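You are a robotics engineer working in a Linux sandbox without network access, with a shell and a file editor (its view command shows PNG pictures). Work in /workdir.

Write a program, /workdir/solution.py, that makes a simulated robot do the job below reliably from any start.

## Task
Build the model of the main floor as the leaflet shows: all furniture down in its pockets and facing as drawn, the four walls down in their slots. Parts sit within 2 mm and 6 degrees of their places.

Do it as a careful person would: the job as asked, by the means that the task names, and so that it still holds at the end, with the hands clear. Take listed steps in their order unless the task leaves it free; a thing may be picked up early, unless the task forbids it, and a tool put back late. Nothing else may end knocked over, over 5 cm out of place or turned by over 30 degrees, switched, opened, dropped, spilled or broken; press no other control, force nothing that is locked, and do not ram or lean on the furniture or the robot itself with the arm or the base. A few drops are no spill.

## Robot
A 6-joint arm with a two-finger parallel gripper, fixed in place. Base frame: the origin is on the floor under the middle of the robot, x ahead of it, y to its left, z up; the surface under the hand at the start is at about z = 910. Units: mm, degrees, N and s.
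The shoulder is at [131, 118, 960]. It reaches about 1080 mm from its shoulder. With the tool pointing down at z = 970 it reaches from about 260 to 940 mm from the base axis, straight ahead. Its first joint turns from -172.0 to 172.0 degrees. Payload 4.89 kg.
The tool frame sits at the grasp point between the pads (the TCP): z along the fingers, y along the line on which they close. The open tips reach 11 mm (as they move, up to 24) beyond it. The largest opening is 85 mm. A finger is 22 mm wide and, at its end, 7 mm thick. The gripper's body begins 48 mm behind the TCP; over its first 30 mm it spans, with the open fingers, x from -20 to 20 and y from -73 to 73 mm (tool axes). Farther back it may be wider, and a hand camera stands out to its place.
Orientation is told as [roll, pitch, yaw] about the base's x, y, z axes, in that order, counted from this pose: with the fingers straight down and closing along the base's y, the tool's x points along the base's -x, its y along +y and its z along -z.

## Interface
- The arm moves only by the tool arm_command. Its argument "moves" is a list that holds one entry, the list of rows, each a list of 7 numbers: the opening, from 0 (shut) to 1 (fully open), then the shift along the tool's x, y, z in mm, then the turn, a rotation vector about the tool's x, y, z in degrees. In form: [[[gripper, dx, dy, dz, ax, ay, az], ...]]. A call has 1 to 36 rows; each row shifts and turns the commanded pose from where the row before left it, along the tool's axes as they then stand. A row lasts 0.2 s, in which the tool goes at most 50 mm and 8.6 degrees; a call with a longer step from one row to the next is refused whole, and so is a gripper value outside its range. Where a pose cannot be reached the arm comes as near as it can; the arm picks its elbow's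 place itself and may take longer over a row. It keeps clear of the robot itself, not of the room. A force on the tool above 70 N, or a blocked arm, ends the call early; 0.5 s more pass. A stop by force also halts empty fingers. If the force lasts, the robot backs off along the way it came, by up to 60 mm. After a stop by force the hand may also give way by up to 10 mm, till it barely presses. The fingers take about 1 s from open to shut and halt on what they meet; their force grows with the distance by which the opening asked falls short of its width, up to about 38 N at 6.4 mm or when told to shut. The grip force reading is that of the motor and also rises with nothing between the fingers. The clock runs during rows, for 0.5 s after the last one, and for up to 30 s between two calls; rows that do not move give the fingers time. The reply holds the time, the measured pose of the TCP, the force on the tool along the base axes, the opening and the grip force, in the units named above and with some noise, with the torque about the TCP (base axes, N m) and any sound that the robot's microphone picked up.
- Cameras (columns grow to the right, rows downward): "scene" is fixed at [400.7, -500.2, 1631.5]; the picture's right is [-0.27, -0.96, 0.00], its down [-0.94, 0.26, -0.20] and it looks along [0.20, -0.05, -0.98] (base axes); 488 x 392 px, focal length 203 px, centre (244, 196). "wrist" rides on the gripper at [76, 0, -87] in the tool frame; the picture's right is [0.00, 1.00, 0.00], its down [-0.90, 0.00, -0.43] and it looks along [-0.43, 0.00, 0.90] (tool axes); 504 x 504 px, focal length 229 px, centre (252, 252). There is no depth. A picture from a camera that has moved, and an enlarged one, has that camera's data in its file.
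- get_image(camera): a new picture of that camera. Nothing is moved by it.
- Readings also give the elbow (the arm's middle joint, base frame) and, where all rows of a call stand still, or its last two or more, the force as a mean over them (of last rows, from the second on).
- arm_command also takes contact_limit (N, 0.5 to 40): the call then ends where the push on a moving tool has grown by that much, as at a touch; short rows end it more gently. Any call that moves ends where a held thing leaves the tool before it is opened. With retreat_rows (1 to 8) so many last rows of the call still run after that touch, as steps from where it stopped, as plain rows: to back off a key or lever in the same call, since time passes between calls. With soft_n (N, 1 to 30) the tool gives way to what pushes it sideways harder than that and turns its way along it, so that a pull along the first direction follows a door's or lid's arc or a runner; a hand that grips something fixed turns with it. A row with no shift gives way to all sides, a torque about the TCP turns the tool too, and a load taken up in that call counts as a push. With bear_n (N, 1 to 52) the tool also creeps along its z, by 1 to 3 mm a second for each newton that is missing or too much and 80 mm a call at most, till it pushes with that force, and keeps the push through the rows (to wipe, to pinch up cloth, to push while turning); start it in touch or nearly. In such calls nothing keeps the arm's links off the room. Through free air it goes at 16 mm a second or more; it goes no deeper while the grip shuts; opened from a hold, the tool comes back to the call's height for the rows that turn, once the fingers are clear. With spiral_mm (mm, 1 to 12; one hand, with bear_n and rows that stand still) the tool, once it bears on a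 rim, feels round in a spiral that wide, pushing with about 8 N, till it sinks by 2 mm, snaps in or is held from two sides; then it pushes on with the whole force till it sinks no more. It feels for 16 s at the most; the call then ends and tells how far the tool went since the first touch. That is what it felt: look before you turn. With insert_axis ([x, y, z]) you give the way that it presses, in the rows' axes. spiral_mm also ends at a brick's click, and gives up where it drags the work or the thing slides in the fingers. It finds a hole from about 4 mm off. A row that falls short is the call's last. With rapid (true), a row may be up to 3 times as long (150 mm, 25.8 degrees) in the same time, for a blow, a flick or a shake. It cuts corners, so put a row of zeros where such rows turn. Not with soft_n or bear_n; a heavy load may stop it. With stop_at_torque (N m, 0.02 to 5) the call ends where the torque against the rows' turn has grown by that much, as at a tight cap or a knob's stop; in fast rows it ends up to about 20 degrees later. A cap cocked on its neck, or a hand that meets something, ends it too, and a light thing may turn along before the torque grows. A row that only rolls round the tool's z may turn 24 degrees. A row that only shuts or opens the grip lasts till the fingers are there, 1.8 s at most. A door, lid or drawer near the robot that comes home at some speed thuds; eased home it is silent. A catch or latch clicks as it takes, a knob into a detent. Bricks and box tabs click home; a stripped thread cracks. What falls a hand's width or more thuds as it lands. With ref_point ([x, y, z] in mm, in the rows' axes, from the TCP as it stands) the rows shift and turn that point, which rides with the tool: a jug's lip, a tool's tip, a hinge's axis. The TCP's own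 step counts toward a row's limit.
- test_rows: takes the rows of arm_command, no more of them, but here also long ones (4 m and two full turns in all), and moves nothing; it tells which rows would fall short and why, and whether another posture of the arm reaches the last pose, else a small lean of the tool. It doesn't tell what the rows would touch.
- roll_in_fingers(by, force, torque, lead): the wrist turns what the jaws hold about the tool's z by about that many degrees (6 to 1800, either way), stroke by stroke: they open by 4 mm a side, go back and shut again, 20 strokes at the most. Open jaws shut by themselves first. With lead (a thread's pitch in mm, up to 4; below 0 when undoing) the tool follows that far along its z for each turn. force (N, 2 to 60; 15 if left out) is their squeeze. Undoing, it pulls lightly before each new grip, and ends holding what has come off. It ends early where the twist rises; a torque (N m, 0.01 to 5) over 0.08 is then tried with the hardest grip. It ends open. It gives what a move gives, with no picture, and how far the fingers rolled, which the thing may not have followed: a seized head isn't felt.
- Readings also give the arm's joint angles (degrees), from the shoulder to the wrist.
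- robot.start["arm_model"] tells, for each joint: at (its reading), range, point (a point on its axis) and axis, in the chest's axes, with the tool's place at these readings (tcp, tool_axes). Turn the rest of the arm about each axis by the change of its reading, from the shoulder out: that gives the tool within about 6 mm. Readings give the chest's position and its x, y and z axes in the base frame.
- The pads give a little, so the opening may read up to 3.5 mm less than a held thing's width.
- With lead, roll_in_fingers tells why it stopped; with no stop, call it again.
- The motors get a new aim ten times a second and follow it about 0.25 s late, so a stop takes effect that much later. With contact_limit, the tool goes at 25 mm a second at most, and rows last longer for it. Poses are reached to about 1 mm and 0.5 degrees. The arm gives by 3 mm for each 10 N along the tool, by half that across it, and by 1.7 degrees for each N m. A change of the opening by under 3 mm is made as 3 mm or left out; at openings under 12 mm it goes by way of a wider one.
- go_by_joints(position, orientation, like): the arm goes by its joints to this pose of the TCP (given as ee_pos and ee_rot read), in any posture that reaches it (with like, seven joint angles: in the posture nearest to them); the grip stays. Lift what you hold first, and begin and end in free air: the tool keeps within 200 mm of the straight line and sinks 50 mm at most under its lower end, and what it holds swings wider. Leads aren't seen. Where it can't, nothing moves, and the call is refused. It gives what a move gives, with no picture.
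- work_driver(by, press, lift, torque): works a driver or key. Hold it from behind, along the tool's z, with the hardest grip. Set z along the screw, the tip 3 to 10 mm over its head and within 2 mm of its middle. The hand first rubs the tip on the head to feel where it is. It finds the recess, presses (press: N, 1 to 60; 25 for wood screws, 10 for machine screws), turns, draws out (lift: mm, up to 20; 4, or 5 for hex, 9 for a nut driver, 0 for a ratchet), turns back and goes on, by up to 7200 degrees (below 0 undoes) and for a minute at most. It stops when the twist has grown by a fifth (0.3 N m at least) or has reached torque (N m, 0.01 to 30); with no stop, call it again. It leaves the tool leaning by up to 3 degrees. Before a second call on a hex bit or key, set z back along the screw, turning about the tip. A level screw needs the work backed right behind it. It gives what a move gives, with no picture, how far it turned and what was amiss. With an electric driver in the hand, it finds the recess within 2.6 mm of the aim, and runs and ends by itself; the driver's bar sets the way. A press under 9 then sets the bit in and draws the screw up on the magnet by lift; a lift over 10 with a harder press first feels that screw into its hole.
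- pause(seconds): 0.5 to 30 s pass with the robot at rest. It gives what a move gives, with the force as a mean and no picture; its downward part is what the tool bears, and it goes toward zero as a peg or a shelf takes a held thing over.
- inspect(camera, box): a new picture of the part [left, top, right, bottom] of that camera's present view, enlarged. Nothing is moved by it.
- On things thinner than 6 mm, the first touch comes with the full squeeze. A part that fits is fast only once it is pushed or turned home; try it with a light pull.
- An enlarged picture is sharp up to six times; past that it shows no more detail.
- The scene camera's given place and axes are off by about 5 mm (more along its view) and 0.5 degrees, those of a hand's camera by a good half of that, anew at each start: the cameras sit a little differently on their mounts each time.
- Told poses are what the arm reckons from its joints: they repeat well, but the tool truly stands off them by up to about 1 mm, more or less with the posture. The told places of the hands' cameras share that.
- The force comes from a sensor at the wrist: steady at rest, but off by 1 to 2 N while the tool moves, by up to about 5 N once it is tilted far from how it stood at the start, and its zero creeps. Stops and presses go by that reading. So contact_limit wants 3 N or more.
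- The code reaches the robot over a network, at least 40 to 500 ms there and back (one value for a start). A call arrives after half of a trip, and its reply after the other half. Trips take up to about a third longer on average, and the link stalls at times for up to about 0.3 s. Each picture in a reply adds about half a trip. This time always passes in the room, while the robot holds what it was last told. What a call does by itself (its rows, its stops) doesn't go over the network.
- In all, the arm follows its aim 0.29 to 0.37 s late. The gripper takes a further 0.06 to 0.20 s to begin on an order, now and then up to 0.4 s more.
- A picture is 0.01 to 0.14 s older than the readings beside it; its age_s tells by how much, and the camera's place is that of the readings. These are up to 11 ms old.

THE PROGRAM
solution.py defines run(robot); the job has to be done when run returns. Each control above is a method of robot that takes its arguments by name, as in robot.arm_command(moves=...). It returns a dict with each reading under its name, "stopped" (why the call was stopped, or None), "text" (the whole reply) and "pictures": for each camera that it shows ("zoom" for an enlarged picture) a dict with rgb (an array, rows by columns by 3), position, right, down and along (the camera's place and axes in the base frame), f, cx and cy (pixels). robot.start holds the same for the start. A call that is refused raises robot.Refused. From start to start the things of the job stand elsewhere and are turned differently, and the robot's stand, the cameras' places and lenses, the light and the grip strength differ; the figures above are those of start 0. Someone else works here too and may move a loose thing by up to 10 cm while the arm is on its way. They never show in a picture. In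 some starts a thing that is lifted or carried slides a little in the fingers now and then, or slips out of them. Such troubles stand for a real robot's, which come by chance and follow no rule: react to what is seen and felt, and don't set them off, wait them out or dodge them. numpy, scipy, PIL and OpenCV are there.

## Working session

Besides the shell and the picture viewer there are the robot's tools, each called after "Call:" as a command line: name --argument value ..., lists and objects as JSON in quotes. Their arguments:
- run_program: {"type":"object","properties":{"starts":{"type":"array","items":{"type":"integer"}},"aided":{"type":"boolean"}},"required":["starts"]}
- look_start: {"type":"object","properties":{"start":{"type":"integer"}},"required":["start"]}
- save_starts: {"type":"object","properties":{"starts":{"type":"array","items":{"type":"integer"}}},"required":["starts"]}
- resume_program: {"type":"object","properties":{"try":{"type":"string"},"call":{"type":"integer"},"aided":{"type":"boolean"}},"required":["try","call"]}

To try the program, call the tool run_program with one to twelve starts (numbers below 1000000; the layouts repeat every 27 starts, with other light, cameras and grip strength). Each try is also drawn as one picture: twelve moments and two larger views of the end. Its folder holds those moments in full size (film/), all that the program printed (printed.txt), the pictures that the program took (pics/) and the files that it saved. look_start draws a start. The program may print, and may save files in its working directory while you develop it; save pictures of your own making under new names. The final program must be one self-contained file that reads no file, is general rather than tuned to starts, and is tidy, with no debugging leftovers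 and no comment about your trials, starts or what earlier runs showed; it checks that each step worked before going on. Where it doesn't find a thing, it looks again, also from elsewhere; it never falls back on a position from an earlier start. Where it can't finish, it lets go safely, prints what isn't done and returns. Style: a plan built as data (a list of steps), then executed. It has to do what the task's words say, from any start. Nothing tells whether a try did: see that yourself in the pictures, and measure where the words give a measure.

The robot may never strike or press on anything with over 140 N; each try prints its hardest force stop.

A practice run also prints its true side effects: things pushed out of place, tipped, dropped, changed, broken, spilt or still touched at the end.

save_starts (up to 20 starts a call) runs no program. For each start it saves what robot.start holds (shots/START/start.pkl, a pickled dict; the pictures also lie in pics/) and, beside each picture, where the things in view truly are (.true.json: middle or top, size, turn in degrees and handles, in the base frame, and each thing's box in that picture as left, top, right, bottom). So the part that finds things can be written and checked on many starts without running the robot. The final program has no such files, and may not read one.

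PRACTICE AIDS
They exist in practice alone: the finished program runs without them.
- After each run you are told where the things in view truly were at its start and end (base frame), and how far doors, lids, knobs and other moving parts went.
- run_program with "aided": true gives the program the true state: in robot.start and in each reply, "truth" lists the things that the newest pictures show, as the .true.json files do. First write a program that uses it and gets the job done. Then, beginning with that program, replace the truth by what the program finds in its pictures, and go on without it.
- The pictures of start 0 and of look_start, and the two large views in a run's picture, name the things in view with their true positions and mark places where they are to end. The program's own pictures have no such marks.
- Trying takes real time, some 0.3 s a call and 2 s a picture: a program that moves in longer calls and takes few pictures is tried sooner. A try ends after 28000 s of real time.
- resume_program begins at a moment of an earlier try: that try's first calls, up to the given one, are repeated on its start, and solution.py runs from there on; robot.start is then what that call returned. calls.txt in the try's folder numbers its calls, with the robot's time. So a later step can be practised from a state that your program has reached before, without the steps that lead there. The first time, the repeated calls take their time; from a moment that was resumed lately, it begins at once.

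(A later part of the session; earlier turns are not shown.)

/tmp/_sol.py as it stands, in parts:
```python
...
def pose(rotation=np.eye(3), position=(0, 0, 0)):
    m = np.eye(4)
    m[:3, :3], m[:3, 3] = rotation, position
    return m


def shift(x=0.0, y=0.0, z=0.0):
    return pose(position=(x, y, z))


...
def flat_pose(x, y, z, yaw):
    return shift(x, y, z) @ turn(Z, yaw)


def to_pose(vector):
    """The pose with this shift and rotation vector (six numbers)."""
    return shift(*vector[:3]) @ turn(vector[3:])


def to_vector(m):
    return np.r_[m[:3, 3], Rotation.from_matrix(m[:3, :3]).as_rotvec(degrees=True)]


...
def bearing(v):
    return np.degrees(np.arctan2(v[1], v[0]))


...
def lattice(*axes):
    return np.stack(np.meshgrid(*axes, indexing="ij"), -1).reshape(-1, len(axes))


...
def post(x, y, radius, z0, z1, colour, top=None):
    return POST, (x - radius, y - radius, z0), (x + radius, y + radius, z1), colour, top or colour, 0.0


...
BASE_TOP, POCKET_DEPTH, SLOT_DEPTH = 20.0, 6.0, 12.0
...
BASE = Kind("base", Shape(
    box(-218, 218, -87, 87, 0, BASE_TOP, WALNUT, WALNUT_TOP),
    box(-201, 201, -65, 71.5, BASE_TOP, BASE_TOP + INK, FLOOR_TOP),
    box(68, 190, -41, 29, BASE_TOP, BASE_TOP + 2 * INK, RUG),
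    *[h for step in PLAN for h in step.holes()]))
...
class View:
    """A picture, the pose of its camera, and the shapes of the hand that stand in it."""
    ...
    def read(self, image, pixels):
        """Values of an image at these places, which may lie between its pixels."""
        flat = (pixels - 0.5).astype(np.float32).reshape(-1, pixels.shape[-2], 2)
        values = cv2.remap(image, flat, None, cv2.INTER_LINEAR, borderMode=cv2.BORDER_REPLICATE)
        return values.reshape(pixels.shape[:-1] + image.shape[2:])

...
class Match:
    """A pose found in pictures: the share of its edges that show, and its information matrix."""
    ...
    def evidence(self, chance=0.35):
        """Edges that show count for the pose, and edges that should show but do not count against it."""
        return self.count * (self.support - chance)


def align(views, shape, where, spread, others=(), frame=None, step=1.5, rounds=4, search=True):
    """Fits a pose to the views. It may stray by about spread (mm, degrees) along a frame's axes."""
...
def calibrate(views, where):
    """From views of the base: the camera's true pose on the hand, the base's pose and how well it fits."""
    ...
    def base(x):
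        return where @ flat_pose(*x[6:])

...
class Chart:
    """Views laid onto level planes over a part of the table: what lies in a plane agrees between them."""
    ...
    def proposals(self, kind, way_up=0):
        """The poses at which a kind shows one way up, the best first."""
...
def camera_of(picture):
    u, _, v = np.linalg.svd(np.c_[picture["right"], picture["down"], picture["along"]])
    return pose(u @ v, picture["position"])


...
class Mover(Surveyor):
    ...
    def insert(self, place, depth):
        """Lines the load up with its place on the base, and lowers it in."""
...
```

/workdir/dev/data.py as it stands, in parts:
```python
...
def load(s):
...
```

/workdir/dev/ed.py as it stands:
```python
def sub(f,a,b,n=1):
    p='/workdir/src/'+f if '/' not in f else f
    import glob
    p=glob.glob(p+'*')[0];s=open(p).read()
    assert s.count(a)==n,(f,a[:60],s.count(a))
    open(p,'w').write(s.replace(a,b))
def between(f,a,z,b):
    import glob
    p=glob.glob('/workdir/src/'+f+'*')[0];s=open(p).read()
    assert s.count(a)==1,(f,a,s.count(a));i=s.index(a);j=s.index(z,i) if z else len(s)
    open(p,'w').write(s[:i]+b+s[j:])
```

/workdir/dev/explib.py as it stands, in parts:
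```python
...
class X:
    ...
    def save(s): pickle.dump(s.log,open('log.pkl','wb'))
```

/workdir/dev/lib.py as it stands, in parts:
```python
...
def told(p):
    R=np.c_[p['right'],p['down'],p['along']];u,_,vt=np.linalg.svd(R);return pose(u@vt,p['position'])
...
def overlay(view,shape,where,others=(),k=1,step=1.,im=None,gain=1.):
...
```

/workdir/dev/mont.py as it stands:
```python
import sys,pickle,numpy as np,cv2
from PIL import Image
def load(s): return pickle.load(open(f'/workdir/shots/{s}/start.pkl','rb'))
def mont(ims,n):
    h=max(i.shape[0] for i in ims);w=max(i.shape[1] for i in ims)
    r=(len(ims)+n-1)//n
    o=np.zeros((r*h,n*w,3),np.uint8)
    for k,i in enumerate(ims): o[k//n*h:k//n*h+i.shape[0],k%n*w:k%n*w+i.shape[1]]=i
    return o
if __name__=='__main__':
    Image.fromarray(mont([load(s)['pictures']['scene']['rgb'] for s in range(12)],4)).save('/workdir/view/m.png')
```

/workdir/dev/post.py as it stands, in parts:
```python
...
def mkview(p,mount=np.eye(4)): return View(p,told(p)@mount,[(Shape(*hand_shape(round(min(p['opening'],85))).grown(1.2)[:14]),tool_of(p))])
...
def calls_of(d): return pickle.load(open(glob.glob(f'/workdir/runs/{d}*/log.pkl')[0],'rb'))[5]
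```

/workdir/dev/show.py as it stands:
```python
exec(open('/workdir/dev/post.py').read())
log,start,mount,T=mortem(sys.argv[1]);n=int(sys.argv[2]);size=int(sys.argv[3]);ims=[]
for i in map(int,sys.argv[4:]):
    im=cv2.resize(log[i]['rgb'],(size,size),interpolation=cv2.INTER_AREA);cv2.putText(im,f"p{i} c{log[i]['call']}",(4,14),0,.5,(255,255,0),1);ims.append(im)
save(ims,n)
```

```bash
cd /workdir && cat src/40_match.py src/45_calib.py
```

```text
# ------------------------------------------------- matching models to pictures

TO_HUE = np.array([[1 / 3, 1, 0], [1 / 3, -1, 1], [1 / 3, 0, -1]], np.float32)
TABLE_SPREAD = np.array([0.25, 0.035, 0.035])
HALTON = (np.arange(1, 2001)[:, None] * np.sqrt([2, 3, 5, 7, 11, 13])) % 1 * 2 - 1


class View:
    """A picture, the pose of its camera, and the shapes of the hand that stand in it."""

    def __init__(self, picture, camera, hand=()):
        self.camera, self.hand = camera, list(hand)
        self.f, self.middle = picture["f"], np.array([picture["cx"], picture["cy"]])
        self.rgb = picture["rgb"]
        self.size = np.array(self.rgb.shape[1::-1])
        smooth = cv2.GaussianBlur(self.rgb.astype(np.float32), (0, 0), 0.7)
        self.tone = np.log(smooth + 12)
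        self.slopes = [cv2.Sobel(smooth, -1, *d, scale=1 / 8) for d in ((1, 0), (0, 1))]
        relative = np.hypot(*self.slopes) / (smooth + 12)
        self.grain = max(2.5 * np.percentile(norm(relative, axis=2), 35), 0.012)

    @property
    def eye(self):
        return self.camera[:3, 3]

    def pixels(self):
        return lattice(np.arange(self.size[1]), np.arange(self.size[0]))[:, ::-1] + 0.5

    def enlarge(self, image):
        return cv2.resize(image.astype(np.float32), tuple(self.size), interpolation=cv2.INTER_LINEAR)

    def coarse(self):
        """On a coarse grid: the tone, where the hand is not, and where the rays meet the table's level."""
        size = self.size // 8
        pixels = (lattice(np.arange(size[1]), np.arange(size[0]))[:, ::-1] + 0.5) * self.size / size
        rays = self.rays(pixels)
        spots = self.eye + rays * ((TABLE_HEIGHT - self.eye[2]) / np.minimum(rays[:, 2], -1e-3))[:, None]
        free = ndimage.minimum_filter((self.cast(self.hand, pixels)[1] < 0).reshape(size[::-1]), 3)
        return cv2.resize(self.tone, tuple(size), interpolation=cv2.INTER_AREA), free, spots.reshape(*size[::-1], 3)

    def hue(self):
        """Lightness, redness and yellowness of each pixel, against the bare table around it."""
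        tone, free, spots = self.coarse
        tone = tone @ TO_HUE
        out = norm(spots[..., :2] - SHOULDER[:2], axis=2)
        plain = np.exp(-(np.hypot(*np.gradient(tone[..., 0])) / 0.04) ** 2)
        likely = (free * plain * np.where((out > 320) & (out < 1050), 1, 0.02) + 1e-6)[..., None]
        some = tone.reshape(-1, 3)[::7]
        votes = np.exp(-(((some[:, None] - some) / TABLE_SPREAD) ** 2).sum(2)) @ likely.ravel()[::7]
        table = some[np.argmax(votes * np.exp(some[:, 0] - 4 * some[:, 2]))]
        for width in (14, 7):
            weight = likely * np.exp(-(((tone - table) / TABLE_SPREAD) ** 2).sum(2, keepdims=True))
            total, share = (ndimage.gaussian_filter(a, (width, width, 0)) for a in (weight * tone, weight))
            table = (total + 0.02 * table) / (share + 0.02)
        return self.tone @ TO_HUE - self.enlarge(table)

    def project(self, points):
        local = (points - self.eye) @ self.camera[:3, :3]
        depth = np.maximum(local[..., 2], 1.0)
        return self.middle + self.f * local[..., :2] / depth[..., None], depth

    def rays(self, pixels):
        return np.c_[(pixels - self.middle) / self.f, np.ones(len(pixels))] @ self.camera[:3, :3].T

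    def holds(self, pixels, margin=2):
        return ((pixels > margin) & (pixels < self.size - margin)).all(-1)

    def read(self, image, pixels):
        """Values of an image at these places, which may lie between its pixels."""
        flat = (pixels - 0.5).astype(np.float32).reshape(-1, pixels.shape[-2], 2)
        values = cv2.remap(image, flat, None, cv2.INTER_LINEAR, borderMode=cv2.BORDER_REPLICATE)
        return values.reshape(pixels.shape[:-1] + image.shape[2:])

    def cast(self, bodies, pixels):
        """For each pixel: depth, number of the body (-1: none), its face and its colour."""
        rays = self.rays(pixels)
        depth, body = np.full(len(rays), np.inf), np.full(len(rays), -1)
        face, colour = np.zeros(len(rays), int), np.ones((len(rays), 3))
        ways = unit(rays)
        for i, (shape, where) in enumerate(bodies):
            centre = apply(where, shape.centre) - self.eye
            near = np.flatnonzero(centre @ centre - (ways @ centre) ** 2 < shape.radius ** 2)
            if len(near):
                rotation = where[:3, :3]
                d, f = shape.cast((self.eye - where[:3, 3]) @ rotation, rays[near] @ rotation)
                first = d < depth[near]
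                at = near[first]
                depth[at], body[at], face[at] = d[first], i, f[first]
                colour[at] = shape.colours[(abs(rotation[2, f[first] % 3]) > 0.7).astype(int), f[first] // 3]
        return depth, body, face, colour


class Outline:
    """The points at which a shape's edges should show in a view, and what the picture has there."""

    def __init__(self, view, shape, where, others=(), step=1.5):
        self.view = view
        points, ways, pieces = shape.edges(step, apply(inv(where), view.eye))
        points, ways = apply(where, points), ways @ where[:3, :3].T
        pixels, depth = view.project(points)
        along = view.project(points + 0.1 * ways)[0] - pixels
        length = 10 * norm(along, axis=1) * depth / view.f      # falls to 0 for an edge seen end-on
        keep = view.holds(pixels, 3) & (length > 0.02)
        points, ways, pieces, pixels, depth, along, length = (
            a[keep] for a in (points, ways, pieces, pixels, depth, along, length))
        across = unit(along) @ [[0, 1], [-1, 0]]
        bodies = [(shape, where), *others, *view.hand]
        probes = pixels + np.array([-0.1, 0.1, -2.0, 2.0])[:, None, None] * across
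        hit, body, face, colour = (a.reshape(4, len(points), *a.shape[1:])
                                   for a in view.cast(bodies, probes.reshape(-1, 2)))
        hit = np.minimum(hit, 1e4)
        label = body * 3 + face % 3 + 1000 * colour.sum(2)
        shows = (hit[:2].min(0) > depth - 0.5) & (abs(hit[:2] - depth).min(0) < 2.5)
        jump = abs(hit[0] - hit[1]) > 2.5
        is_edge = jump | (label[0] != label[1])
        free = (body[:2] == 0).any(0) & (body < len(bodies) - len(view.hand)).all(0)
        keep = shows & is_edge & free
        outward = np.where(hit[0] < hit[1], 1.0, -1.0)
        plane = unit(np.cross(ways, points - view.eye))
        plane *= np.sign((plane @ view.camera[:3, :2] * across).sum(1))[:, None]
        rounding = shape.bevel[pieces] * (abs(plane @ where[:3, :3]).sum(1) - 1) * jump
        self.points = (points - plane * (outward * rounding)[:, None])[keep]
        self.pixels, self.depth = view.project(self.points)
        self.across, self.ways = across[keep], ways[keep]
        self.pieces = pieces[keep]
        step_in_tone = np.log(colour[1] / colour[0]).mean(1)[keep]
        self.sign = np.sign(step_in_tone) * (abs(step_in_tone) > 0.5)
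        lone = (label[0] == label[2]) & (label[1] == label[3])
        sharp = jump | (shape.bevel[pieces] == 0)
        self.weight = (np.where(lone, 1.0, 0.15) * np.where(sharp, 1.0, 0.2) * np.minimum(length / 0.25, 1))[keep]

    def jacobian(self, frame):
        """Pixels by which each point moves across its edge for mm and degrees in a frame."""
        view = self.view
        slant = (self.across * (self.pixels - view.middle)).sum(1) / view.f
        push = np.c_[self.across, -slant] @ view.camera[:3, :3].T @ frame[:3, :3]
        push *= (view.f / self.depth)[:, None]
        return np.c_[push, np.radians(np.cross(apply(inv(frame), self.points), push))]

    def profiles(self, offsets):
        """Slope of the picture across the edge at these offsets, and how clear it is (0 to 1)."""
        view, n = self.view, self.across[:, None]
        at = self.pixels[:, None] + offsets[:, None] * n
        gx, gy = (view.read(s, at) for s in view.slopes)
        normal, sideways = gx * n[..., :1] + gy * n[..., 1:], gy * n[..., :1] - gx * n[..., 1:]
        slope = np.sqrt(np.maximum((normal ** 2).sum(2) - 3 * (sideways ** 2).sum(2), 0))
        strongest = ndimage.maximum_filter1d(slope, 1 + 2 * int(2.6 / (offsets[1] - offsets[0])))
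        slope *= (normal.sum(2) * self.sign[:, None] >= 0) & view.holds(at, 1)
        contrast = (slope / np.exp(view.read(view.tone, at).mean(2))) ** 2
        no_halo = np.clip(2.5 * slope / (strongest + 1e-6) - 0.4, 0, 1)
        return slope, no_halo * contrast / (contrast + view.grain ** 2)

    def peaks(self, reach):
        """Offset of the nearest clear edge in the picture, and how clear it is."""
        offsets = np.arange(-reach - 2.5, reach + 2.6, 0.5)
        slope, clear, offsets = (a[..., 4:-4] for a in (*self.profiles(offsets), offsets))
        left, top, right = slope[:, :-2], slope[:, 1:-1], slope[:, 2:]
        worth = ((top >= left) & (top > right)) * clear[:, 1:-1]
        best = (worth * top ** 0.3 / (1 + (offsets[1:-1] / reach) ** 2)).argmax(1)
        left, top, right, worth = (a[np.arange(len(best)), best] for a in (left, top, right, worth))
        fine = 0.25 * (right - left) / np.maximum(2 * top - left - right, 1e-6)
        return offsets[best + 1] + np.clip(fine, -0.25, 0.25), worth


@dataclass
class Match:
    """A pose found in pictures: the share of its edges that show, and its information matrix."""
    pose: np.ndarray
    support: float = 0.0
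    count: float = 0.0
    information: np.ndarray = field(default_factory=lambda: np.zeros((6, 6)))

    def evidence(self, chance=0.35):
        """Edges that show count for the pose, and edges that should show but do not count against it."""
        return self.count * (self.support - chance)


def align(views, shape, where, spread, others=(), frame=None, step=1.5, rounds=4, search=True):
    """Fits a pose to the views. It may stray by about spread (mm, degrees) along a frame's axes."""
    frame = pose(position=apply(where, shape.centre)) if frame is None else frame
    spread = np.asarray(spread, float)
    change = np.zeros(6)

    def moved():
        return frame @ to_pose(change * spread) @ inv(frame) @ where

    def outlines():
        found = [Outline(v, shape, moved(), others, step) for v in views]
        found = [o for o in found if len(o.points)]
        return found, [o.jacobian(frame) * spread for o in found]

    for width in ((1.5, 0.4) if search else ()):
        found, jacobians = outlines()
        change += best_change(found, jacobians, width) if found else 0
    match = Match(where)
    for i in range(rounds):
        found, jacobians = outlines()
        if not found:
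            return match
        offset, clear = np.hstack([o.peaks(3.0 if i < rounds / 2 else 2.0) for o in found])
        weight, jacobian = np.hstack([o.weight for o in found]), np.vstack(jacobians)
        more = np.zeros(6)
        for tolerance in (1.5, 1.0, 0.7, 0.6):
            misfit = offset - jacobian @ more
            trust = weight * clear / (1 + (misfit / tolerance) ** 2) ** 2
            information = jacobian.T @ (jacobian * trust[:, None])
            more = np.linalg.solve(information + np.eye(6), jacobian.T @ (trust * offset) - change)
        change += more
        support = weight @ (clear * np.exp(-(misfit / 1.3) ** 2)) / weight.sum()
        scale = np.maximum(spread, 1e-9)
        match = Match(moved(), support, weight.sum(), information / np.outer(scale, scale))
        if i and abs(jacobian @ more).max() < 0.3:
            break
    return match


def best_change(outlines, jacobians, width):
    """Among changes of up to width spreads, the one that lays most edges on edges of the picture."""
    tables = []
    for outline, jacobian in zip(outlines, jacobians):
        reach = int(min(1.3 * width * norm(jacobian, axis=1).max(), 60)) + 3
        clear = outline.profiles(np.arange(-reach, reach + 1.0))[1]
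        clear -= 0.6 * ndimage.uniform_filter1d(clear, 11, axis=1)
        tables.append((clear * outline.weight[:, None], reach, jacobian.astype(np.float32)))
    best = np.zeros(6)
    for zoom, count in ((1.0, 1200), (0.3, 300), (0.1, 200)):
        tries = np.vstack([best, best + zoom * width * HALTON[:count]]).astype(np.float32)
        total = 0
        for clear, reach, jacobian in tables:
            soft = ndimage.gaussian_filter1d(clear, max(0.7, 0.08 * zoom * reach), axis=1)
            at = np.clip(jacobian @ tries.T + (reach + 0.5), 0, 2 * reach).astype(int)
            total = total + np.take_along_axis(soft, at, 1).sum(0)
        best = tries[np.argmax(total)].astype(float)
    return best



def calibrate(views, where):
    """From views of the base: the camera's true pose on the hand, the base's pose and how well it fits."""
    told, values = [view.camera for view in views], np.zeros(10)

    def base(x):
        return where @ flat_pose(*x[6:])

    def misfits(x):
        rows = [x[:3] / 3, x[3:6] / 0.3, x[8:9] / 3]
        for camera, seen, whiten in sightings:
            rows.append(whiten @ to_vector(inv(camera @ to_pose(x[:6]) @ seen) @ base(x) @ shift(z=BASE_TOP)))
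        return np.hstack(rows)

    for spread in ((4, 4, 5, 0, 0, 0.7), (1, 1, 1, 0.1, 0.1, 0.2)):
        sightings, supports = [], []
        for view, camera in zip(views, told):
            view.camera = camera @ to_pose(values[:6])
            match = Match(base(values))
            for search, loose in ((True, spread), (False, (2, 2, 3, 0.5, 0.5, 0.3))):
                match = align([view], BASE.shape, match.pose, loose, frame=match.pose @ shift(z=BASE_TOP),
                              step=2.5, search=search)
            doubt = inv(match.information + 1e-3 * np.eye(6)) + np.diag([0.25] * 3 + [0.04] * 3) ** 2
            seen = inv(view.camera) @ match.pose @ shift(z=BASE_TOP)
            sightings.append((camera, seen, inv(np.linalg.cholesky(doubt))))
            supports.append(match.support)
        values = least_squares(misfits, values, loss="cauchy", f_scale=2).x
    for view, camera in zip(views, told):
        view.camera = camera @ to_pose(values[:6])
    return to_pose(values[:6]), base(values), np.median(supports)
```

```bash
cd /workdir && cat dev/lib.py; export OMP_NUM_THREADS=1; python3 - <<'E'
import pickle
L=pickle.load(open('/workdir/runs/027_start64/log.pkl','rb'));print(len(L[0]),[p['call'] for p in L[0]])
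E
python3 dev/show.py 027_start64 3 440 0 1 2 3 4 5; sed -n '/wide\|three\|cupb\|mirr/p' runs/027_start56/full.txt | cut -c1-150 | head -40
```

```text
import glob,pickle,sys,time,json
from PIL import Image
sys.path.insert(0,'/workdir/dev')
from mont import mont
import numpy as np
np.set_printoptions(suppress=True,linewidth=170,precision=2)
_src=''.join(open(f).read() for f in sorted(glob.glob('/workdir/src/*.py')))
open('/tmp/_sol.py','w').write(_src)
exec(compile(_src,'/tmp/_sol.py','exec'))
def told(p):
    R=np.c_[p['right'],p['down'],p['along']];u,_,vt=np.linalg.svd(R);return pose(u@vt,p['position'])
def save(ims,n=4,name='m'): Image.fromarray(mont(ims,n)).save(f'/workdir/view/{name}.png')
def overlay(view,shape,where,others=(),k=1,step=1.,im=None,gain=1.):
    if im is None: im=cv2.resize((view.rgb*gain).clip(0,255).astype(np.uint8),None,fx=k,fy=k,interpolation=cv2.INTER_CUBIC)
    o=Outline(view,shape,where,others,step)
    if not len(o.points): return im
    off,cl=o.peaks(2.)
    for p,d,c in zip(o.pixels,off,cl):
        cv2.circle(im,tuple(((p*k-.5)*16).astype(int)),12,(0,255,0) if c>.4 and abs(d)<1 else (255,0,0),-1,cv2.LINE_AA,4)
    return im
27 [2, 4, 6, 8, 10, 12, 14, 16, 18, 20, 22, 24, 26, 29, 31, 33, 35, 37, 39, 41, 43, 45, 47, 49, 51, 54, 56]
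[424 p171 2001s] examine 1 0.89/279 mirror wall [ 898. -145.  979.] yaw -109 up 1.00
[453 p183 2139s] examine 1 0.91/168 mirror wall off -0.4 0.3 -0.3 0.1 -0.2 0.1
[455 p184 2151s] examine 1 0.78/320 cupboard wall [826. 104. 979.] yaw -96 up 1.00
[484 p196 2280s] examine 1 0.90/179 cupboard wall off -0.1 -0.3 -0.1 0.0 -0.0 0.0
[486 p197 2290s] examine 1 0.86/319 wide window wall [632. 222. 978.] yaw -0 up 1.00
wide window wall: it did not go in
[548 p224 2574s] examine 1 0.85/300 wide window wall [634. 221. 978.] yaw -0 up 1.00
[574 p235 2680s] examine 1 0.83/230 wide window wall off -0.7 -0.4 -0.6 0.0 -0.0 -0.0
[583 p239 2722s] examine 1 0.72/313 three window wall [ 691. -390.  979.] yaw 17 up 1.00
[611 p251 2835s] examine 1 0.71/283 three window wall off -0.2 0.3 -0.2 0.0 -0.0 0.1
[613 p252 2859s] review wide window wall
[619 p255 2877s] examine 1 0.86/287 wide window wall off 0.1 3.1 1.0 -4.3 -0.2 0.1
wide window wall: it did not go in
[685 p285 3195s] examine 0 0.36/307 wide window wall [636. 222. 992.] yaw -0 up 1.00
[693 p289 3204s] examine 1 0.82/295 wide window wall [632. 222. 978.] yaw 180 up 1.00
wide window wall: it did not go in
[755 p316 3492s] examine 1 0.82/326 wide window wall [634. 226. 978.] yaw 180 up 1.00
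wide window wall: it did not go in
[815 p342 3770s] examine 0 0.31/457 wide window wall [636. 222. 989.] yaw 179 up 1.00
[823 p346 3781s] examine 1 0.88/269 wide window wall [634. 221. 979.] yaw 179 up 1.00
wide window wall: it did not go in
[894 p377 4065s] search missing ['wide window wall']
[886 p373 4118s] examine 0 0.32/286 wide window wall [635. 222. 989.] yaw 180 up 1.00
[900 p380 4136s] examine 1 0.82/247 wide window wall [633. 216. 978.] yaw 180 up 0.99
wide window wall: it did not go in
[966 p410 4409s] examine 1 0.75/310 wide window wall [634. 222. 978.] yaw -1 up -1.00
[986 p414 4493s] examine 1 0.85/346 wide window wall [636. 222. 983.] yaw 159 up -0.00
wide window wall: it did not go in
[1052 p443 4774s] examine 1 0.85/338 wide window wall [636. 223. 978.] yaw 180 up 1.00
Not done: the wide window wall of step 5 is not in its place.
```

View /workdir/view/m.png

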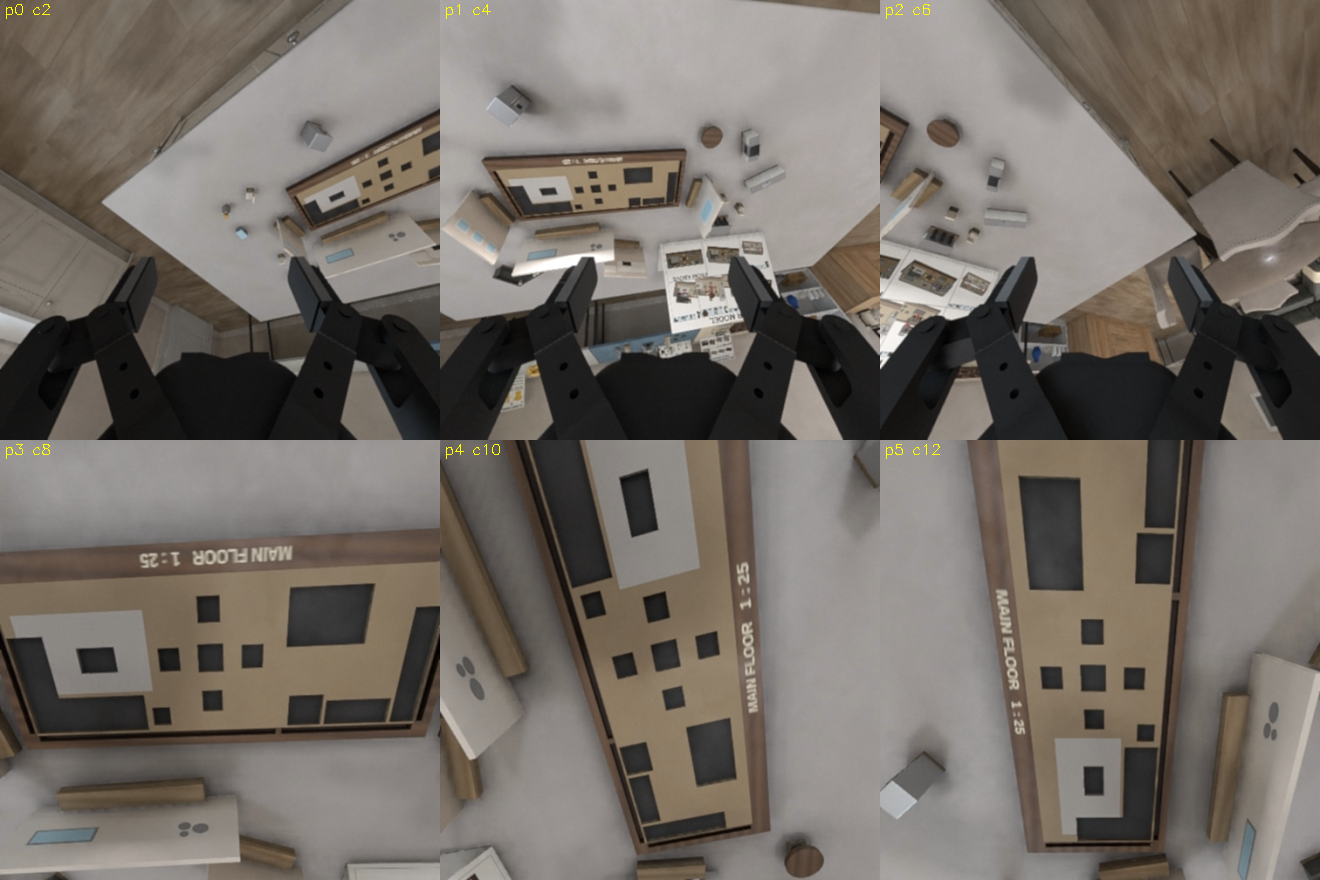

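```bash
cd /workdir && export OMP_NUM_THREADS=1; cat > dev/b1.py <<'E'
exec(open('/workdir/dev/post.py').read())
log,truth,start,mount,things=pickle.load(open('/workdir/runs/027_start64/log.pkl','rb'))[:5]
for p in log: p['rgb']=cv2.imdecode(p['rgb'],1)
views=[mkview(p) for p in log[:3]];scene=View(start['scene'],camera_of(start['scene']))
pr=Chart([scene,*views],flat_pose(400,0,910,0),(550,900),7).proposals(BASE)[:4]
ms=[align(views,BASE.shape,w,(10,10,3,0,0,3),step=5) for w in pr]
for w,m in zip(pr,ms): print(w[:3,3],bearing(w[:,0]),m.pose[:3,3],bearing(m.pose[:,0]),m.support,m.count,m.evidence())
m=max(ms,key=Match.evidence);close=[mkview(p) for p in log[3:9]]
a=align(close,BASE.shape,m.pose,(5,5,2,0,0,1.5),step=4);print(a.pose[:3,3],bearing(a.pose[:,0]),a.support)
mo,w,s=calibrate(close,a.pose);print(to_vector(mo),w[:3,3],bearing(w[:,0]),s)
print([round(align([v],BASE.shape,w,(1,1,1,.1,.1,.2),step=2.5).support,2) for v in close],[v.grain for v in close])
save([overlay(v,BASE.shape,w,step=2.5) for v in close],3)
E
python3 dev/b1.py
```

```text
[697. -81. 910.] -92.34783935546876 [697.12 -77.4  904.91] -89.21603531134592 0.5918104403250368 1649.0 398.7454160959858
[ 571. -242.  910.] 180.0 [ 557.67 -238.19  913.82] -176.76532238501125 0.10230159928301777 1446.8396192008706 -358.3798597700232
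[564. -88. 910.] 180.0 [565.17 -83.73 911.04] -173.8624238719896 0.1037735019416832 1432.824366105523 -352.79932599879055
[676.  94. 910.] 89.21739196777344 [695.86 101.87 904.13] 90.48327259736273 0.18919720357525296 1569.45 -252.37194884881922
[696.61 -78.09 907.66] -89.17451527950601 0.3008022412519501
[ 0.16  1.58 -3.11 -0.16  0.2  -0.02] [696.99 -77.32 908.02] -89.06498481909529 0.4450610136966611
[np.float64(0.74), np.float64(0.22), np.float64(0.24), np.float64(0.33), np.float64(0.79), np.float64(0.56)] [np.float32(0.018732863), np.float32(0.018690024), np.float32(0.017293587), np.float32(0.01710013), np.float32(0.016985), np.float32(0.02030289)]
```

View /workdir/view/m.png

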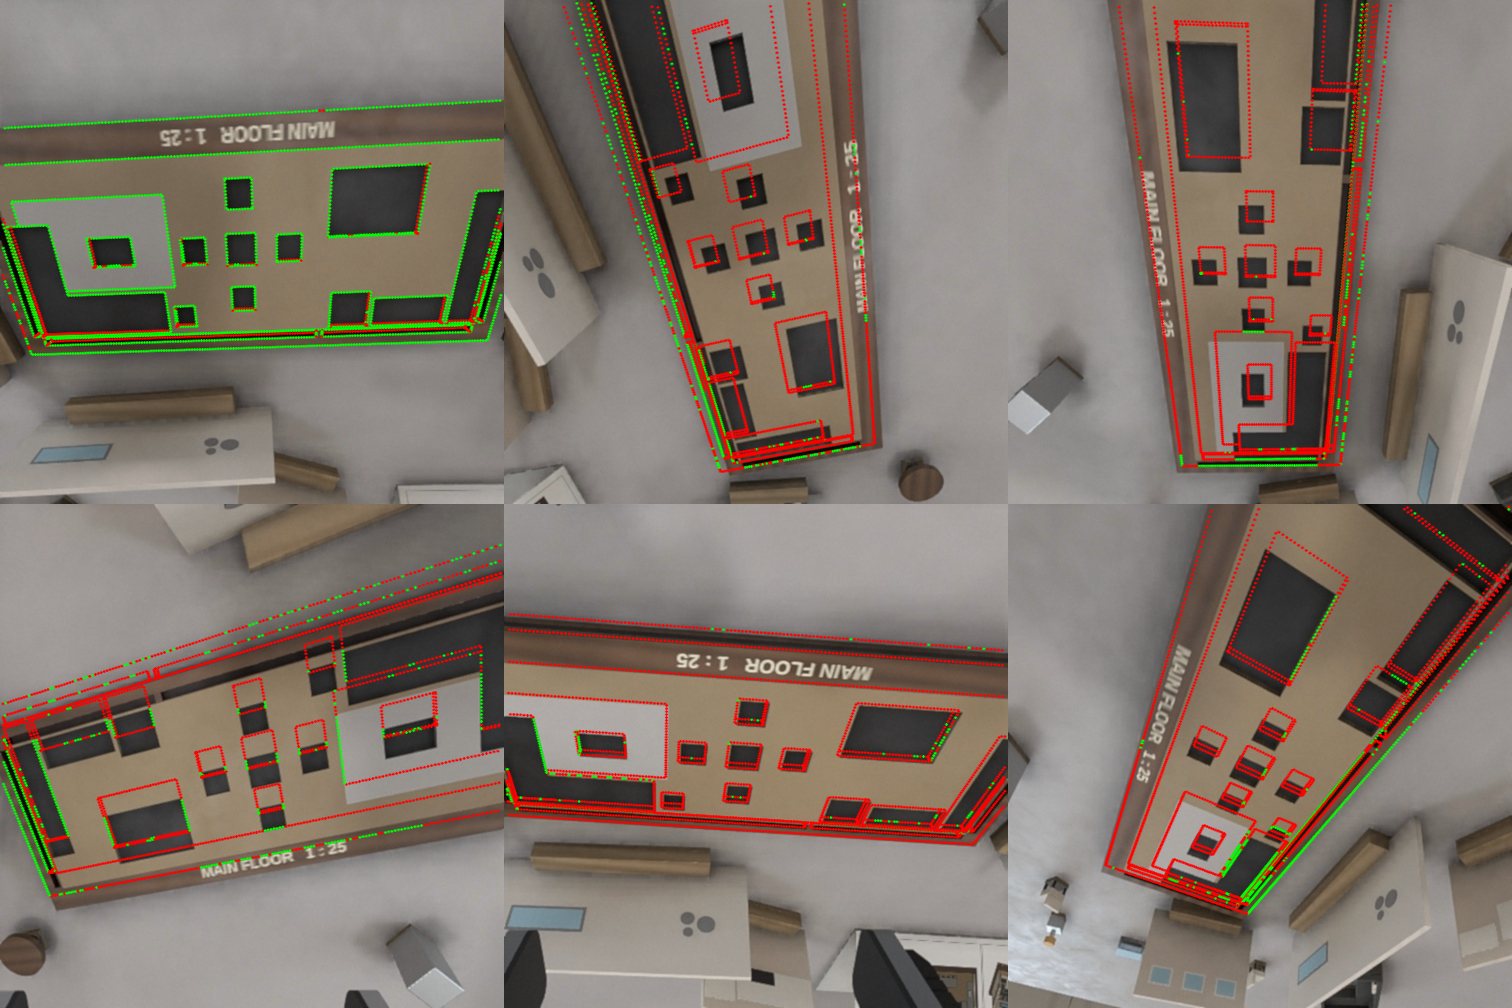

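```bash
cd /workdir && export OMP_NUM_THREADS=1; cat > /tmp/e.py <<'E'
import sys;sys.path.insert(0,'/workdir/dev')
from ed import *
sub('45','''
def calibrate(views, where):''','''
def base_in_view(view, where, spread):
    """The base's pose as one view tells it, sought ever farther from the pose given till it fits well."""
    best = Match(where)
    for x, y in sorted(lattice(*[range(-22, 23, 11)] * 2), key=norm)[:21]:
        match = Match(shift(x, y) @ where)
        for search, loose in ((True, spread), (False, (2, 2, 3, 0.5, 0.5, 0.3))):
            match = align([view], BASE.shape, match.pose, loose, frame=match.pose @ shift(z=BASE_TOP), step=2.5,
                          search=search)
        best = max(best, match, key=lambda match: match.support)
        if best.support > 0.6:
            break
    return best


def calibrate(views, where):''')
between('45','''            match = Match(base(values))''','''            doubt = ''','''            match = base_in_view(view, base(values), spread)
''')
sub('45','''    for spread in ((4, 4, 5, 0, 0, 0.7), (1, 1, 1, 0.1, 0.1, 0.2)):''','''    for spread in ((4, 4, 5, 0, 0, 0.7), (1.5, 1.5, 1.5, 0.1, 0.1, 0.2)):''')
E
python3 /tmp/e.py; cat >> dev/b1.py <<'E'
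rng=np.random.default_rng(0)
for k in range(7):
    err=to_pose(rng.normal(size=6)*(5,5,5,.5,.5,.5)); t0=time.time()
    for p in log[:9]: p['cam']=told(p)@mo@err
    mk=lambda p:View(p,p['cam'],mkview(p).hand)
    views=[mk(p) for p in log[:3]];close=[mk(p) for p in log[3:9]]
    pr=Chart([scene,*views],flat_pose(400,0,910,0),(550,900),7).proposals(BASE)[:4]
    m=max([align(views,BASE.shape,w,(10,10,3,0,0,3),step=5) for w in pr],key=Match.evidence)
    a=align(close,BASE.shape,m.pose,(5,5,2,0,0,1.5),step=4);m2,w2,s=calibrate(close,a.pose)
    print(to_vector(err),'->',to_vector(err@m2),w2[:3,3],round(s,2),'%.0fs'%(time.time()-t0),flush=True)
E
python3 dev/b1.py | tail -10
```

```text
[696.61 -78.09 907.66] -89.17451527950601 0.3008022412519501
[ -1.17  -3.27 -10.67  -0.1    0.06   0.23] [688.2  -78.43 911.48] -89.339535878127 0.7848848897083475
[np.float64(0.75), np.float64(0.82), np.float64(0.8), np.float64(0.78), np.float64(0.79), np.float64(0.76)] [np.float32(0.018732863), np.float32(0.018690024), np.float32(0.017293587), np.float32(0.01710013), np.float32(0.016985), np.float32(0.02030289)]
[ 0.63 -0.66  3.2   0.05 -0.27  0.18] -> [ 0.16 -0.07 -0.04 -0.01 -0.04  0.05] [688.19 -78.41 911.49] 0.78 8s
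[ 6.52  4.74 -3.52 -0.63 -0.31  0.02] -> [ 0.2   0.12 -0.35 -0.01 -0.05  0.05] [688.16 -78.39 911.86] 0.78 10s
[-11.63  -1.09  -6.23  -0.37  -0.27  -0.16] -> [ 0.04  0.05 -0.29 -0.02 -0.02  0.02] [688.17 -78.41 911.79] 0.78 17s
[ 2.06  5.21 -0.64  0.68 -0.33  0.18] -> [ 0.21  0.13 -0.22 -0.   -0.06  0.06] [688.17 -78.39 911.74] 0.78 9s
[ 4.52  0.47 -3.72 -0.46 -0.23  0.11] -> [ 0.2   0.06 -0.32 -0.02 -0.05  0.06] [688.16 -78.39 911.81] 0.78 9s
[-5.05 -1.05 -0.8   0.27  0.11  0.18] -> [-0.05  0.01 -0.1  -0.01 -0.    0.02] [688.19 -78.42 911.59] 0.78 10s
[-3.27 -0.65  3.92  0.75 -0.63  0.76] -> [ 0.2  -0.08  0.   -0.01 -0.06  0.07] [688.19 -78.4  911.45] 0.78 15s
```

```bash
cd /workdir && export OMP_NUM_THREADS=1; sed -n '/^\[486 /,/^\[548 /p' runs/027_start56/full.txt | cut -c1-170; python3 - <<'E'
exec(open('/workdir/dev/post.py').read())
C=calls_of('027_start56')
for i in list(range(490,522))+list(range(552,574)):
    n,kw,r=C[i]
    if n=='arm_command': print(i+1,len(kw['moves'][0]),kw.get('contact_limit'),np.array(r['ee_pos']),np.array(r['ee_rot']),np.array(r['contact_force']),r['opening'],(r['stopped'] or '')[:25])
    else: print(i+1,n)
E
```

```text
[486 p197 2290s] examine 1 0.86/319 wide window wall [632. 222. 978.] yaw -0 up 1.00
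[490 p199 2292s] plan lean 0 w6 tw0 cost 0.0+0.5+0.5 
   [504 p206] in hand 0.9 1.0 -7.4 0.1 -0.2 0.0
wide window wall: it did not go in
   [541] taps ok [np.float64(-0.2), np.float64(-0.3)] True
[548 p224 2574s] examine 1 0.85/300 wide window wall [634. 221. 978.] yaw -0 up 1.00
491 10 None [ 632.3  221.8 1077.1] [ 0.5 -0.3 -0.2] [ 0.5 -0.4  0.6] 24.0 
492 inspect
493 11 6 [ 633.1  221.5 1036.8] [ 0.  -0.1 -0.7] [ 0.5 -0.3  1.1] 24.0 
494 1 None [ 633.   221.5 1036.8] [ 0.1 -0.1 -0.7] [ 0.5 -0.4  1.1] 6.0 
495 8 None [ 632.2  221.1 1072.8] [ 0.  -0.1 -0.7] [ 0.  -0.3 -0.6] 6.0 
496 4 None [ 642.4  172.  1073. ] [ 0.  -0.1  2.1] [ 0.5  0.2 -0.1] 6.0 
497 inspect
498 inspect
499 inspect
500 inspect
501 8 6 [ 642.1  149.3 1059.7] [ 0.  -0.1  2.1] [ 0.5 -0.2  0.5] 6.0 
502 inspect
503 inspect
504 inspect
505 inspect
506 11 None [ 647.9  149.5 1054.4] [-0.4  3.6  2.5] [-2.3 -1.   8.7] 6.0 
507 27 None [ 647.4  149.8 1041.7] [0.  4.1 2.3] [ 1.6 -0.4  0.4] 6.0 
508 29 8 [ 649.3  149.9 1041.5] [0.1 4.9 2.3] [-1.8 -0.1  3.1] 6.0 stopped in row 7: the for
509 35 6 [ 646.2  149.6 1040.2] [0.1 3.2 2.3] [-2.6 -0.3  2. ] 6.0 stopped in row 10: the fo
510 4 None [ 648.3  149.3 1043.8] [0.1 3.4 2.3] [-2.   0.1 -1.2] 6.0 
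511 6 6 [ 644.6  149.6 1051.2] [ 0.  -0.6  2.2] [ 0.9 -0.2 -0.7] 6.0 
512 inspect
513 inspect
514 inspect
515 inspect
516 9 None [ 648.3  149.7 1048.9] [0.1 3.  1.7] [ 0.2 -0.6 -0.3] 6.0 
517 27 None [ 648.1  149.7 1045.3] [0.2 3.3 2.2] [ 2.2 -0.1  5.8] 6.0 
518 30 8 [ 649.   149.6 1043.7] [0.2 3.1 2.2] [-0.3 -0.2  1.1] 6.0 stopped in row 7: the for
519 30 6 [ 648.2  149.8 1043.8] [0.2 2.5 2.2] [-0.2 -0.4  1.2] 6.0 stopped in row 7: the for
520 4 None [ 648.8  149.6 1048.3] [0.  2.  2.2] [ 0.4 -0.1 -0.5] 6.0 
521 6 6 [ 643.4  149.2 1051.8] [ 0.1 -1.   2.2] [ 0.8 -0.2 -0.2] 6.0 
522 inspect
553 11 6 [ 634.6  221.2 1036.6] [ 0.   0.  -0.5] [ 0.  -0.2  0.7] 24.0 
554 1 None [ 634.6  221.3 1036.7] [ 0.   0.  -0.5] [0.3 0.  0.8] 6.0 
555 8 None [ 634.   221.2 1073.1] [-0.1  0.   0. ] [ 0.5 -0.2 -0.7] 6.0 
556 4 None [ 642.   172.2 1072.4] [0.  0.  2.1] [ 0.4  0.1 -0.1] 6.0 
557 inspect
558 inspect
559 inspect
560 inspect
561 8 6 [ 641.9  149.2 1059.5] [0.  0.  2.1] [0.3 0.2 0.1] 6.0 
562 inspect
563 inspect
564 inspect
565 inspect
566 10 None [ 637.3  149.  1054.6] [ 0.  -3.7  2.4] [ 0.7 -0.1  0.2] 6.0 
567 27 None [ 638.2  148.9 1048.1] [ 0.1 -3.7  2.4] [0.6 0.3 0.4] 6.0 
568 29 8 [ 641.   150.2 1042.8] [-0.4 -0.2  2.2] [ 3.6 -0.1  1.2] 6.0 
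569 14 6 [ 642.1  149.6 1038.9] [-0.1  0.3  2.2] [ 1.2 -0.2  1.7] 6.0 stopped in row 10: the fo
570 1 None [ 642.1  149.6 1038.8] [-0.1  0.3  2.2] [ 0.1 -0.3  0.9] 24.0 
571 1 None [ 642.1  149.6 1038.9] [-0.1  0.3  2.2] [ 0.2 -0.4  1.1] 8.0 
572 1 None [ 642.1  149.6 1038.8] [-0.1  0.3  2.2] [ 0.1 -0.5  0.8] 24.0 
573 8 None [ 641.5  149.8 1079.7] [-0.1  0.3  2.2] [ 0.2 -0.3  0.1] 24.0 
574 inspect
```

```bash
cd /workdir && export OMP_NUM_THREADS=1; sed -n '/^\[611 /,/^\[755 /p' runs/027_start56/full.txt | cut -c1-170; python3 - <<'E'
exec(open('/workdir/dev/post.py').read())
C=calls_of('027_start56')
for i in list(range(620,680))+list(range(694,722)):
    n,kw,r=C[i]
    if n=='arm_command': print(i+1,len(kw['moves'][0]),kw.get('contact_limit'),np.array(r['ee_pos']),np.array(r['ee_rot']),np.array(r['contact_force']),r['opening'],(r['stopped'] or '')[:25])
E
python3 dev/show.py 027_start56 5 300 200 201 202 203 204 205 206 207 208 209 254 255 256 257 258 259 260 261 262 263
```

```text
[611 p251 2835s] examine 1 0.71/283 three window wall off -0.2 0.3 -0.2 0.0 -0.0 0.1
[613 p252 2859s] review wide window wall
[619 p255 2877s] examine 1 0.86/287 wide window wall off 0.1 3.1 1.0 -4.3 -0.2 0.1
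[623 p257 2877s] plan lean 4 w6 tw0 cost 0.0+0.5+0.5 
   [632 p260] in hand 1.2 0.3 -2.3 0.2 -0.3 -0.1
wide window wall: it did not go in
   [671 p279] in hand -1.3 0.2 4.5 0.0 -2.5 -0.1
   [678] taps ok [np.float64(0.1), np.float64(0.0)] True
[693 p289 3195s] search missing []
[685 p285 3195s] examine 0 0.36/307 wide window wall [636. 222. 992.] yaw -0 up 1.00
[693 p289 3204s] examine 1 0.82/295 wide window wall [632. 222. 978.] yaw 180 up 1.00
[697 p291 3205s] plan lean 0 w6 tw0 cost 0.0+0.5+0.5 
   [711 p298] in hand 0.7 0.7 -8.0 0.2 -0.2 0.0
wide window wall: it did not go in
   [748] taps ok [np.float64(0.0), np.float64(-0.1)] True
[755 p316 3492s] examine 1 0.82/326 wide window wall [634. 226. 978.] yaw 180 up 1.00
622 21 None [ 677.7  133.6 1122.5] [-6.5  6.9 -5.4] [-0.2 -0.1  0.8] 24.0 
624 5 None [ 640.4  158.7 1079.5] [-4.5 -0.2  2.1] [ 0.6 -0.6  1.6] 24.0 
626 11 6 [ 640.8  158.5 1039.5] [-4.5 -0.1  2.1] [ 0.1 -0.3  1.6] 24.0 
627 1 None [ 640.7  158.3 1039.5] [-4.5 -0.1  2.1] [ 0.2 -1.1  1.4] 6.0 
628 8 None [ 640.5  179.8 1072. ] [-4.  -0.3  2.1] [ 0.4 -0.5  0.3] 6.0 
629 3 None [ 641.8  168.3 1073.5] [0.1 0.2 2.1] [ 0.2  0.3 -0.2] 6.0 
634 7 6 [ 642.5  149.3 1058. ] [0.1 0.2 2.1] [ 0.  -0.1  0.3] 6.0 
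639 10 None [ 637.   148.8 1056.4] [ 0.2 -3.5  2.1] [ 0.6 -0.5  0.3] 6.0 
640 27 None [ 636.9  149.3 1052.9] [ 0.1 -4.   2.1] [-2.6 -0.7  8.9] 6.0 
641 31 8 [ 636.   149.1 1051.5] [ 0.2 -3.9  2.1] [ 0.2 -0.3  1.6] 6.0 stopped in row 7: the for
642 32 6 [ 637.2  149.6 1052.4] [ 0.2 -3.3  2.1] [ 0.7 -0.5  1.5] 6.0 stopped in row 6: the for
643 4 None [ 636.4  149.4 1056.1] [ 0.2 -3.1  2.1] [ 0.2  0.2 -0.4] 6.0 
644 7 6 [ 641.4  149.  1057.4] [0.2 0.6 2.1] [0.4 0.2 0. ] 6.0 
649 7 None [ 637.2  148.9 1054.5] [ 0.1 -1.8  2.1] [ 0.6 -0.4  0.1] 6.0 
650 27 None [ 637.7  149.  1052.1] [ 0.3 -2.6  2.1] [-4.  -0.8 11.1] 6.0 
651 31 8 [ 636.8  149.  1051.4] [ 0.2 -2.5  2.1] [ 0.9 -0.5  1.4] 6.0 stopped in row 8: the for
652 33 6 [ 638.2  148.7 1052. ] [ 0.4 -1.9  2.1] [ 0.9 -0.5  1.6] 6.0 stopped in row 6: the for
653 4 None [ 637.3  149.1 1056.3] [ 0.4 -1.7  2.1] [ 0.4 -0.1  0.1] 6.0 
654 7 6 [ 642.7  149.5 1056.4] [0.2 2.1 2.2] [ 0.1 -0.3  1.1] 6.0 
659 8 None [ 638.   148.9 1055.7] [ 0.2 -0.6  2.2] [1.1 0.1 0.2] 6.0 
660 27 None [ 637.2  149.3 1052.6] [ 0.1 -1.   2.2] [-2.3 -0.2  8. ] 6.0 
661 31 8 [ 636.8  149.3 1051.3] [ 0.1 -1.   2.2] [ 0.  -0.2  2.2] 6.0 stopped in row 9: the for
662 32 6 [ 637.9  149.2 1051.9] [ 0.1 -0.4  2.2] [ 0.4 -0.3  0.9] 6.0 stopped in row 7: the for
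663 4 None [ 637.1  149.6 1056.1] [-0.1  0.3  2.2] [ 0.2 -0.1 -0.2] 6.0 
664 3 None [ 636.6  150.1 1063.9] [0.1 0.6 2.2] [ 0.6 -0.3 -0.1] 6.0 
668 6 None [ 634.   221.3 1070.9] [ 0.1  3.2 -0.3] [ 0.3 -0.7  0.3] 6.0 
672 3 None [ 634.3  221.6 1075.9] [ 0.1  6.1 -0.3] [ 0.4 -0.4 -0.9] 6.0 
677 6 6 [ 641.2  232.9 1075.4] [ 0.2  9.1 -0.3] [-0.1 -0.8  0.3] 6.0 
678 25 4 [ 641.   232.9 1067.8] [ 0.2  9.  -0.3] [-0.1 -0.6  1.5] 6.0 stopped in row 7: the for
679 30 5 [ 641.2  221.9 1053.9] [ 0.2  9.  -0.3] [ 0.2 -0.1  1.5] 6.0 stopped in row 29: the fo
680 6 10 [ 640.9  222.  1053.8] [ 0.2  8.8 -0.3] [-2.1 -0.3  9.5] 6.0 
696 9 None [ 629.3  290.2 1143.2] [ -2.5  -2.3 123.7] [ 0.5 -0.8  0.6] 24.0 
698 25 None [ 631.2  221.8 1077.5] [ 0.1 -0.1 -0.2] [ 0.  -0.2  1. ] 24.0 
700 11 6 [ 631.7  221.7 1037. ] [ 0.1 -0.1 -0.7] [ 0.7 -0.2  1. ] 24.0 
701 1 None [ 631.7  221.7 1037.1] [-0.2  0.  -0.7] [ 0.5 -0.4  1. ] 6.0 
702 8 None [ 631.8  222.7 1073.8] [-0.2  0.  -0.7] [ 0.4 -0.6 -0.2] 6.0 
703 4 None [ 641.9  172.  1072.8] [-0.2  0.   2.4] [-0.1  0.3  0.4] 6.0 
708 8 6 [ 641.6  149.6 1060.4] [-0.1  0.   2.4] [0.4 0.  0.7] 6.0 
713 10 None [ 638.4  148.7 1050. ] [ 0.1 -3.7  2.2] [0.7 0.5 0.7] 6.0 
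714 27 None [ 637.3  148.9 1046.1] [ 0.1 -4.   2.2] [-2.6  0.1  7.9] 6.0 
715 30 8 [ 636.8  148.6 1045. ] [ 0.2 -4.2  2.2] [ 0.7 -0.1  1.5] 6.0 stopped in row 8: the for
716 33 6 [ 637.4  148.8 1045.4] [ 0.2 -3.4  2.1] [ 0.3 -0.7  2. ] 6.0 stopped in row 7: the for
717 4 None [ 637.5  149.1 1049.9] [ 0.2 -3.3  2.2] [ 0.5 -0.4  0. ] 6.0 
718 7 6 [ 641.5  149.2 1051.6] [-0.1  0.4  2.1] [ 0.   0.3 -0.2] 6.0 
```

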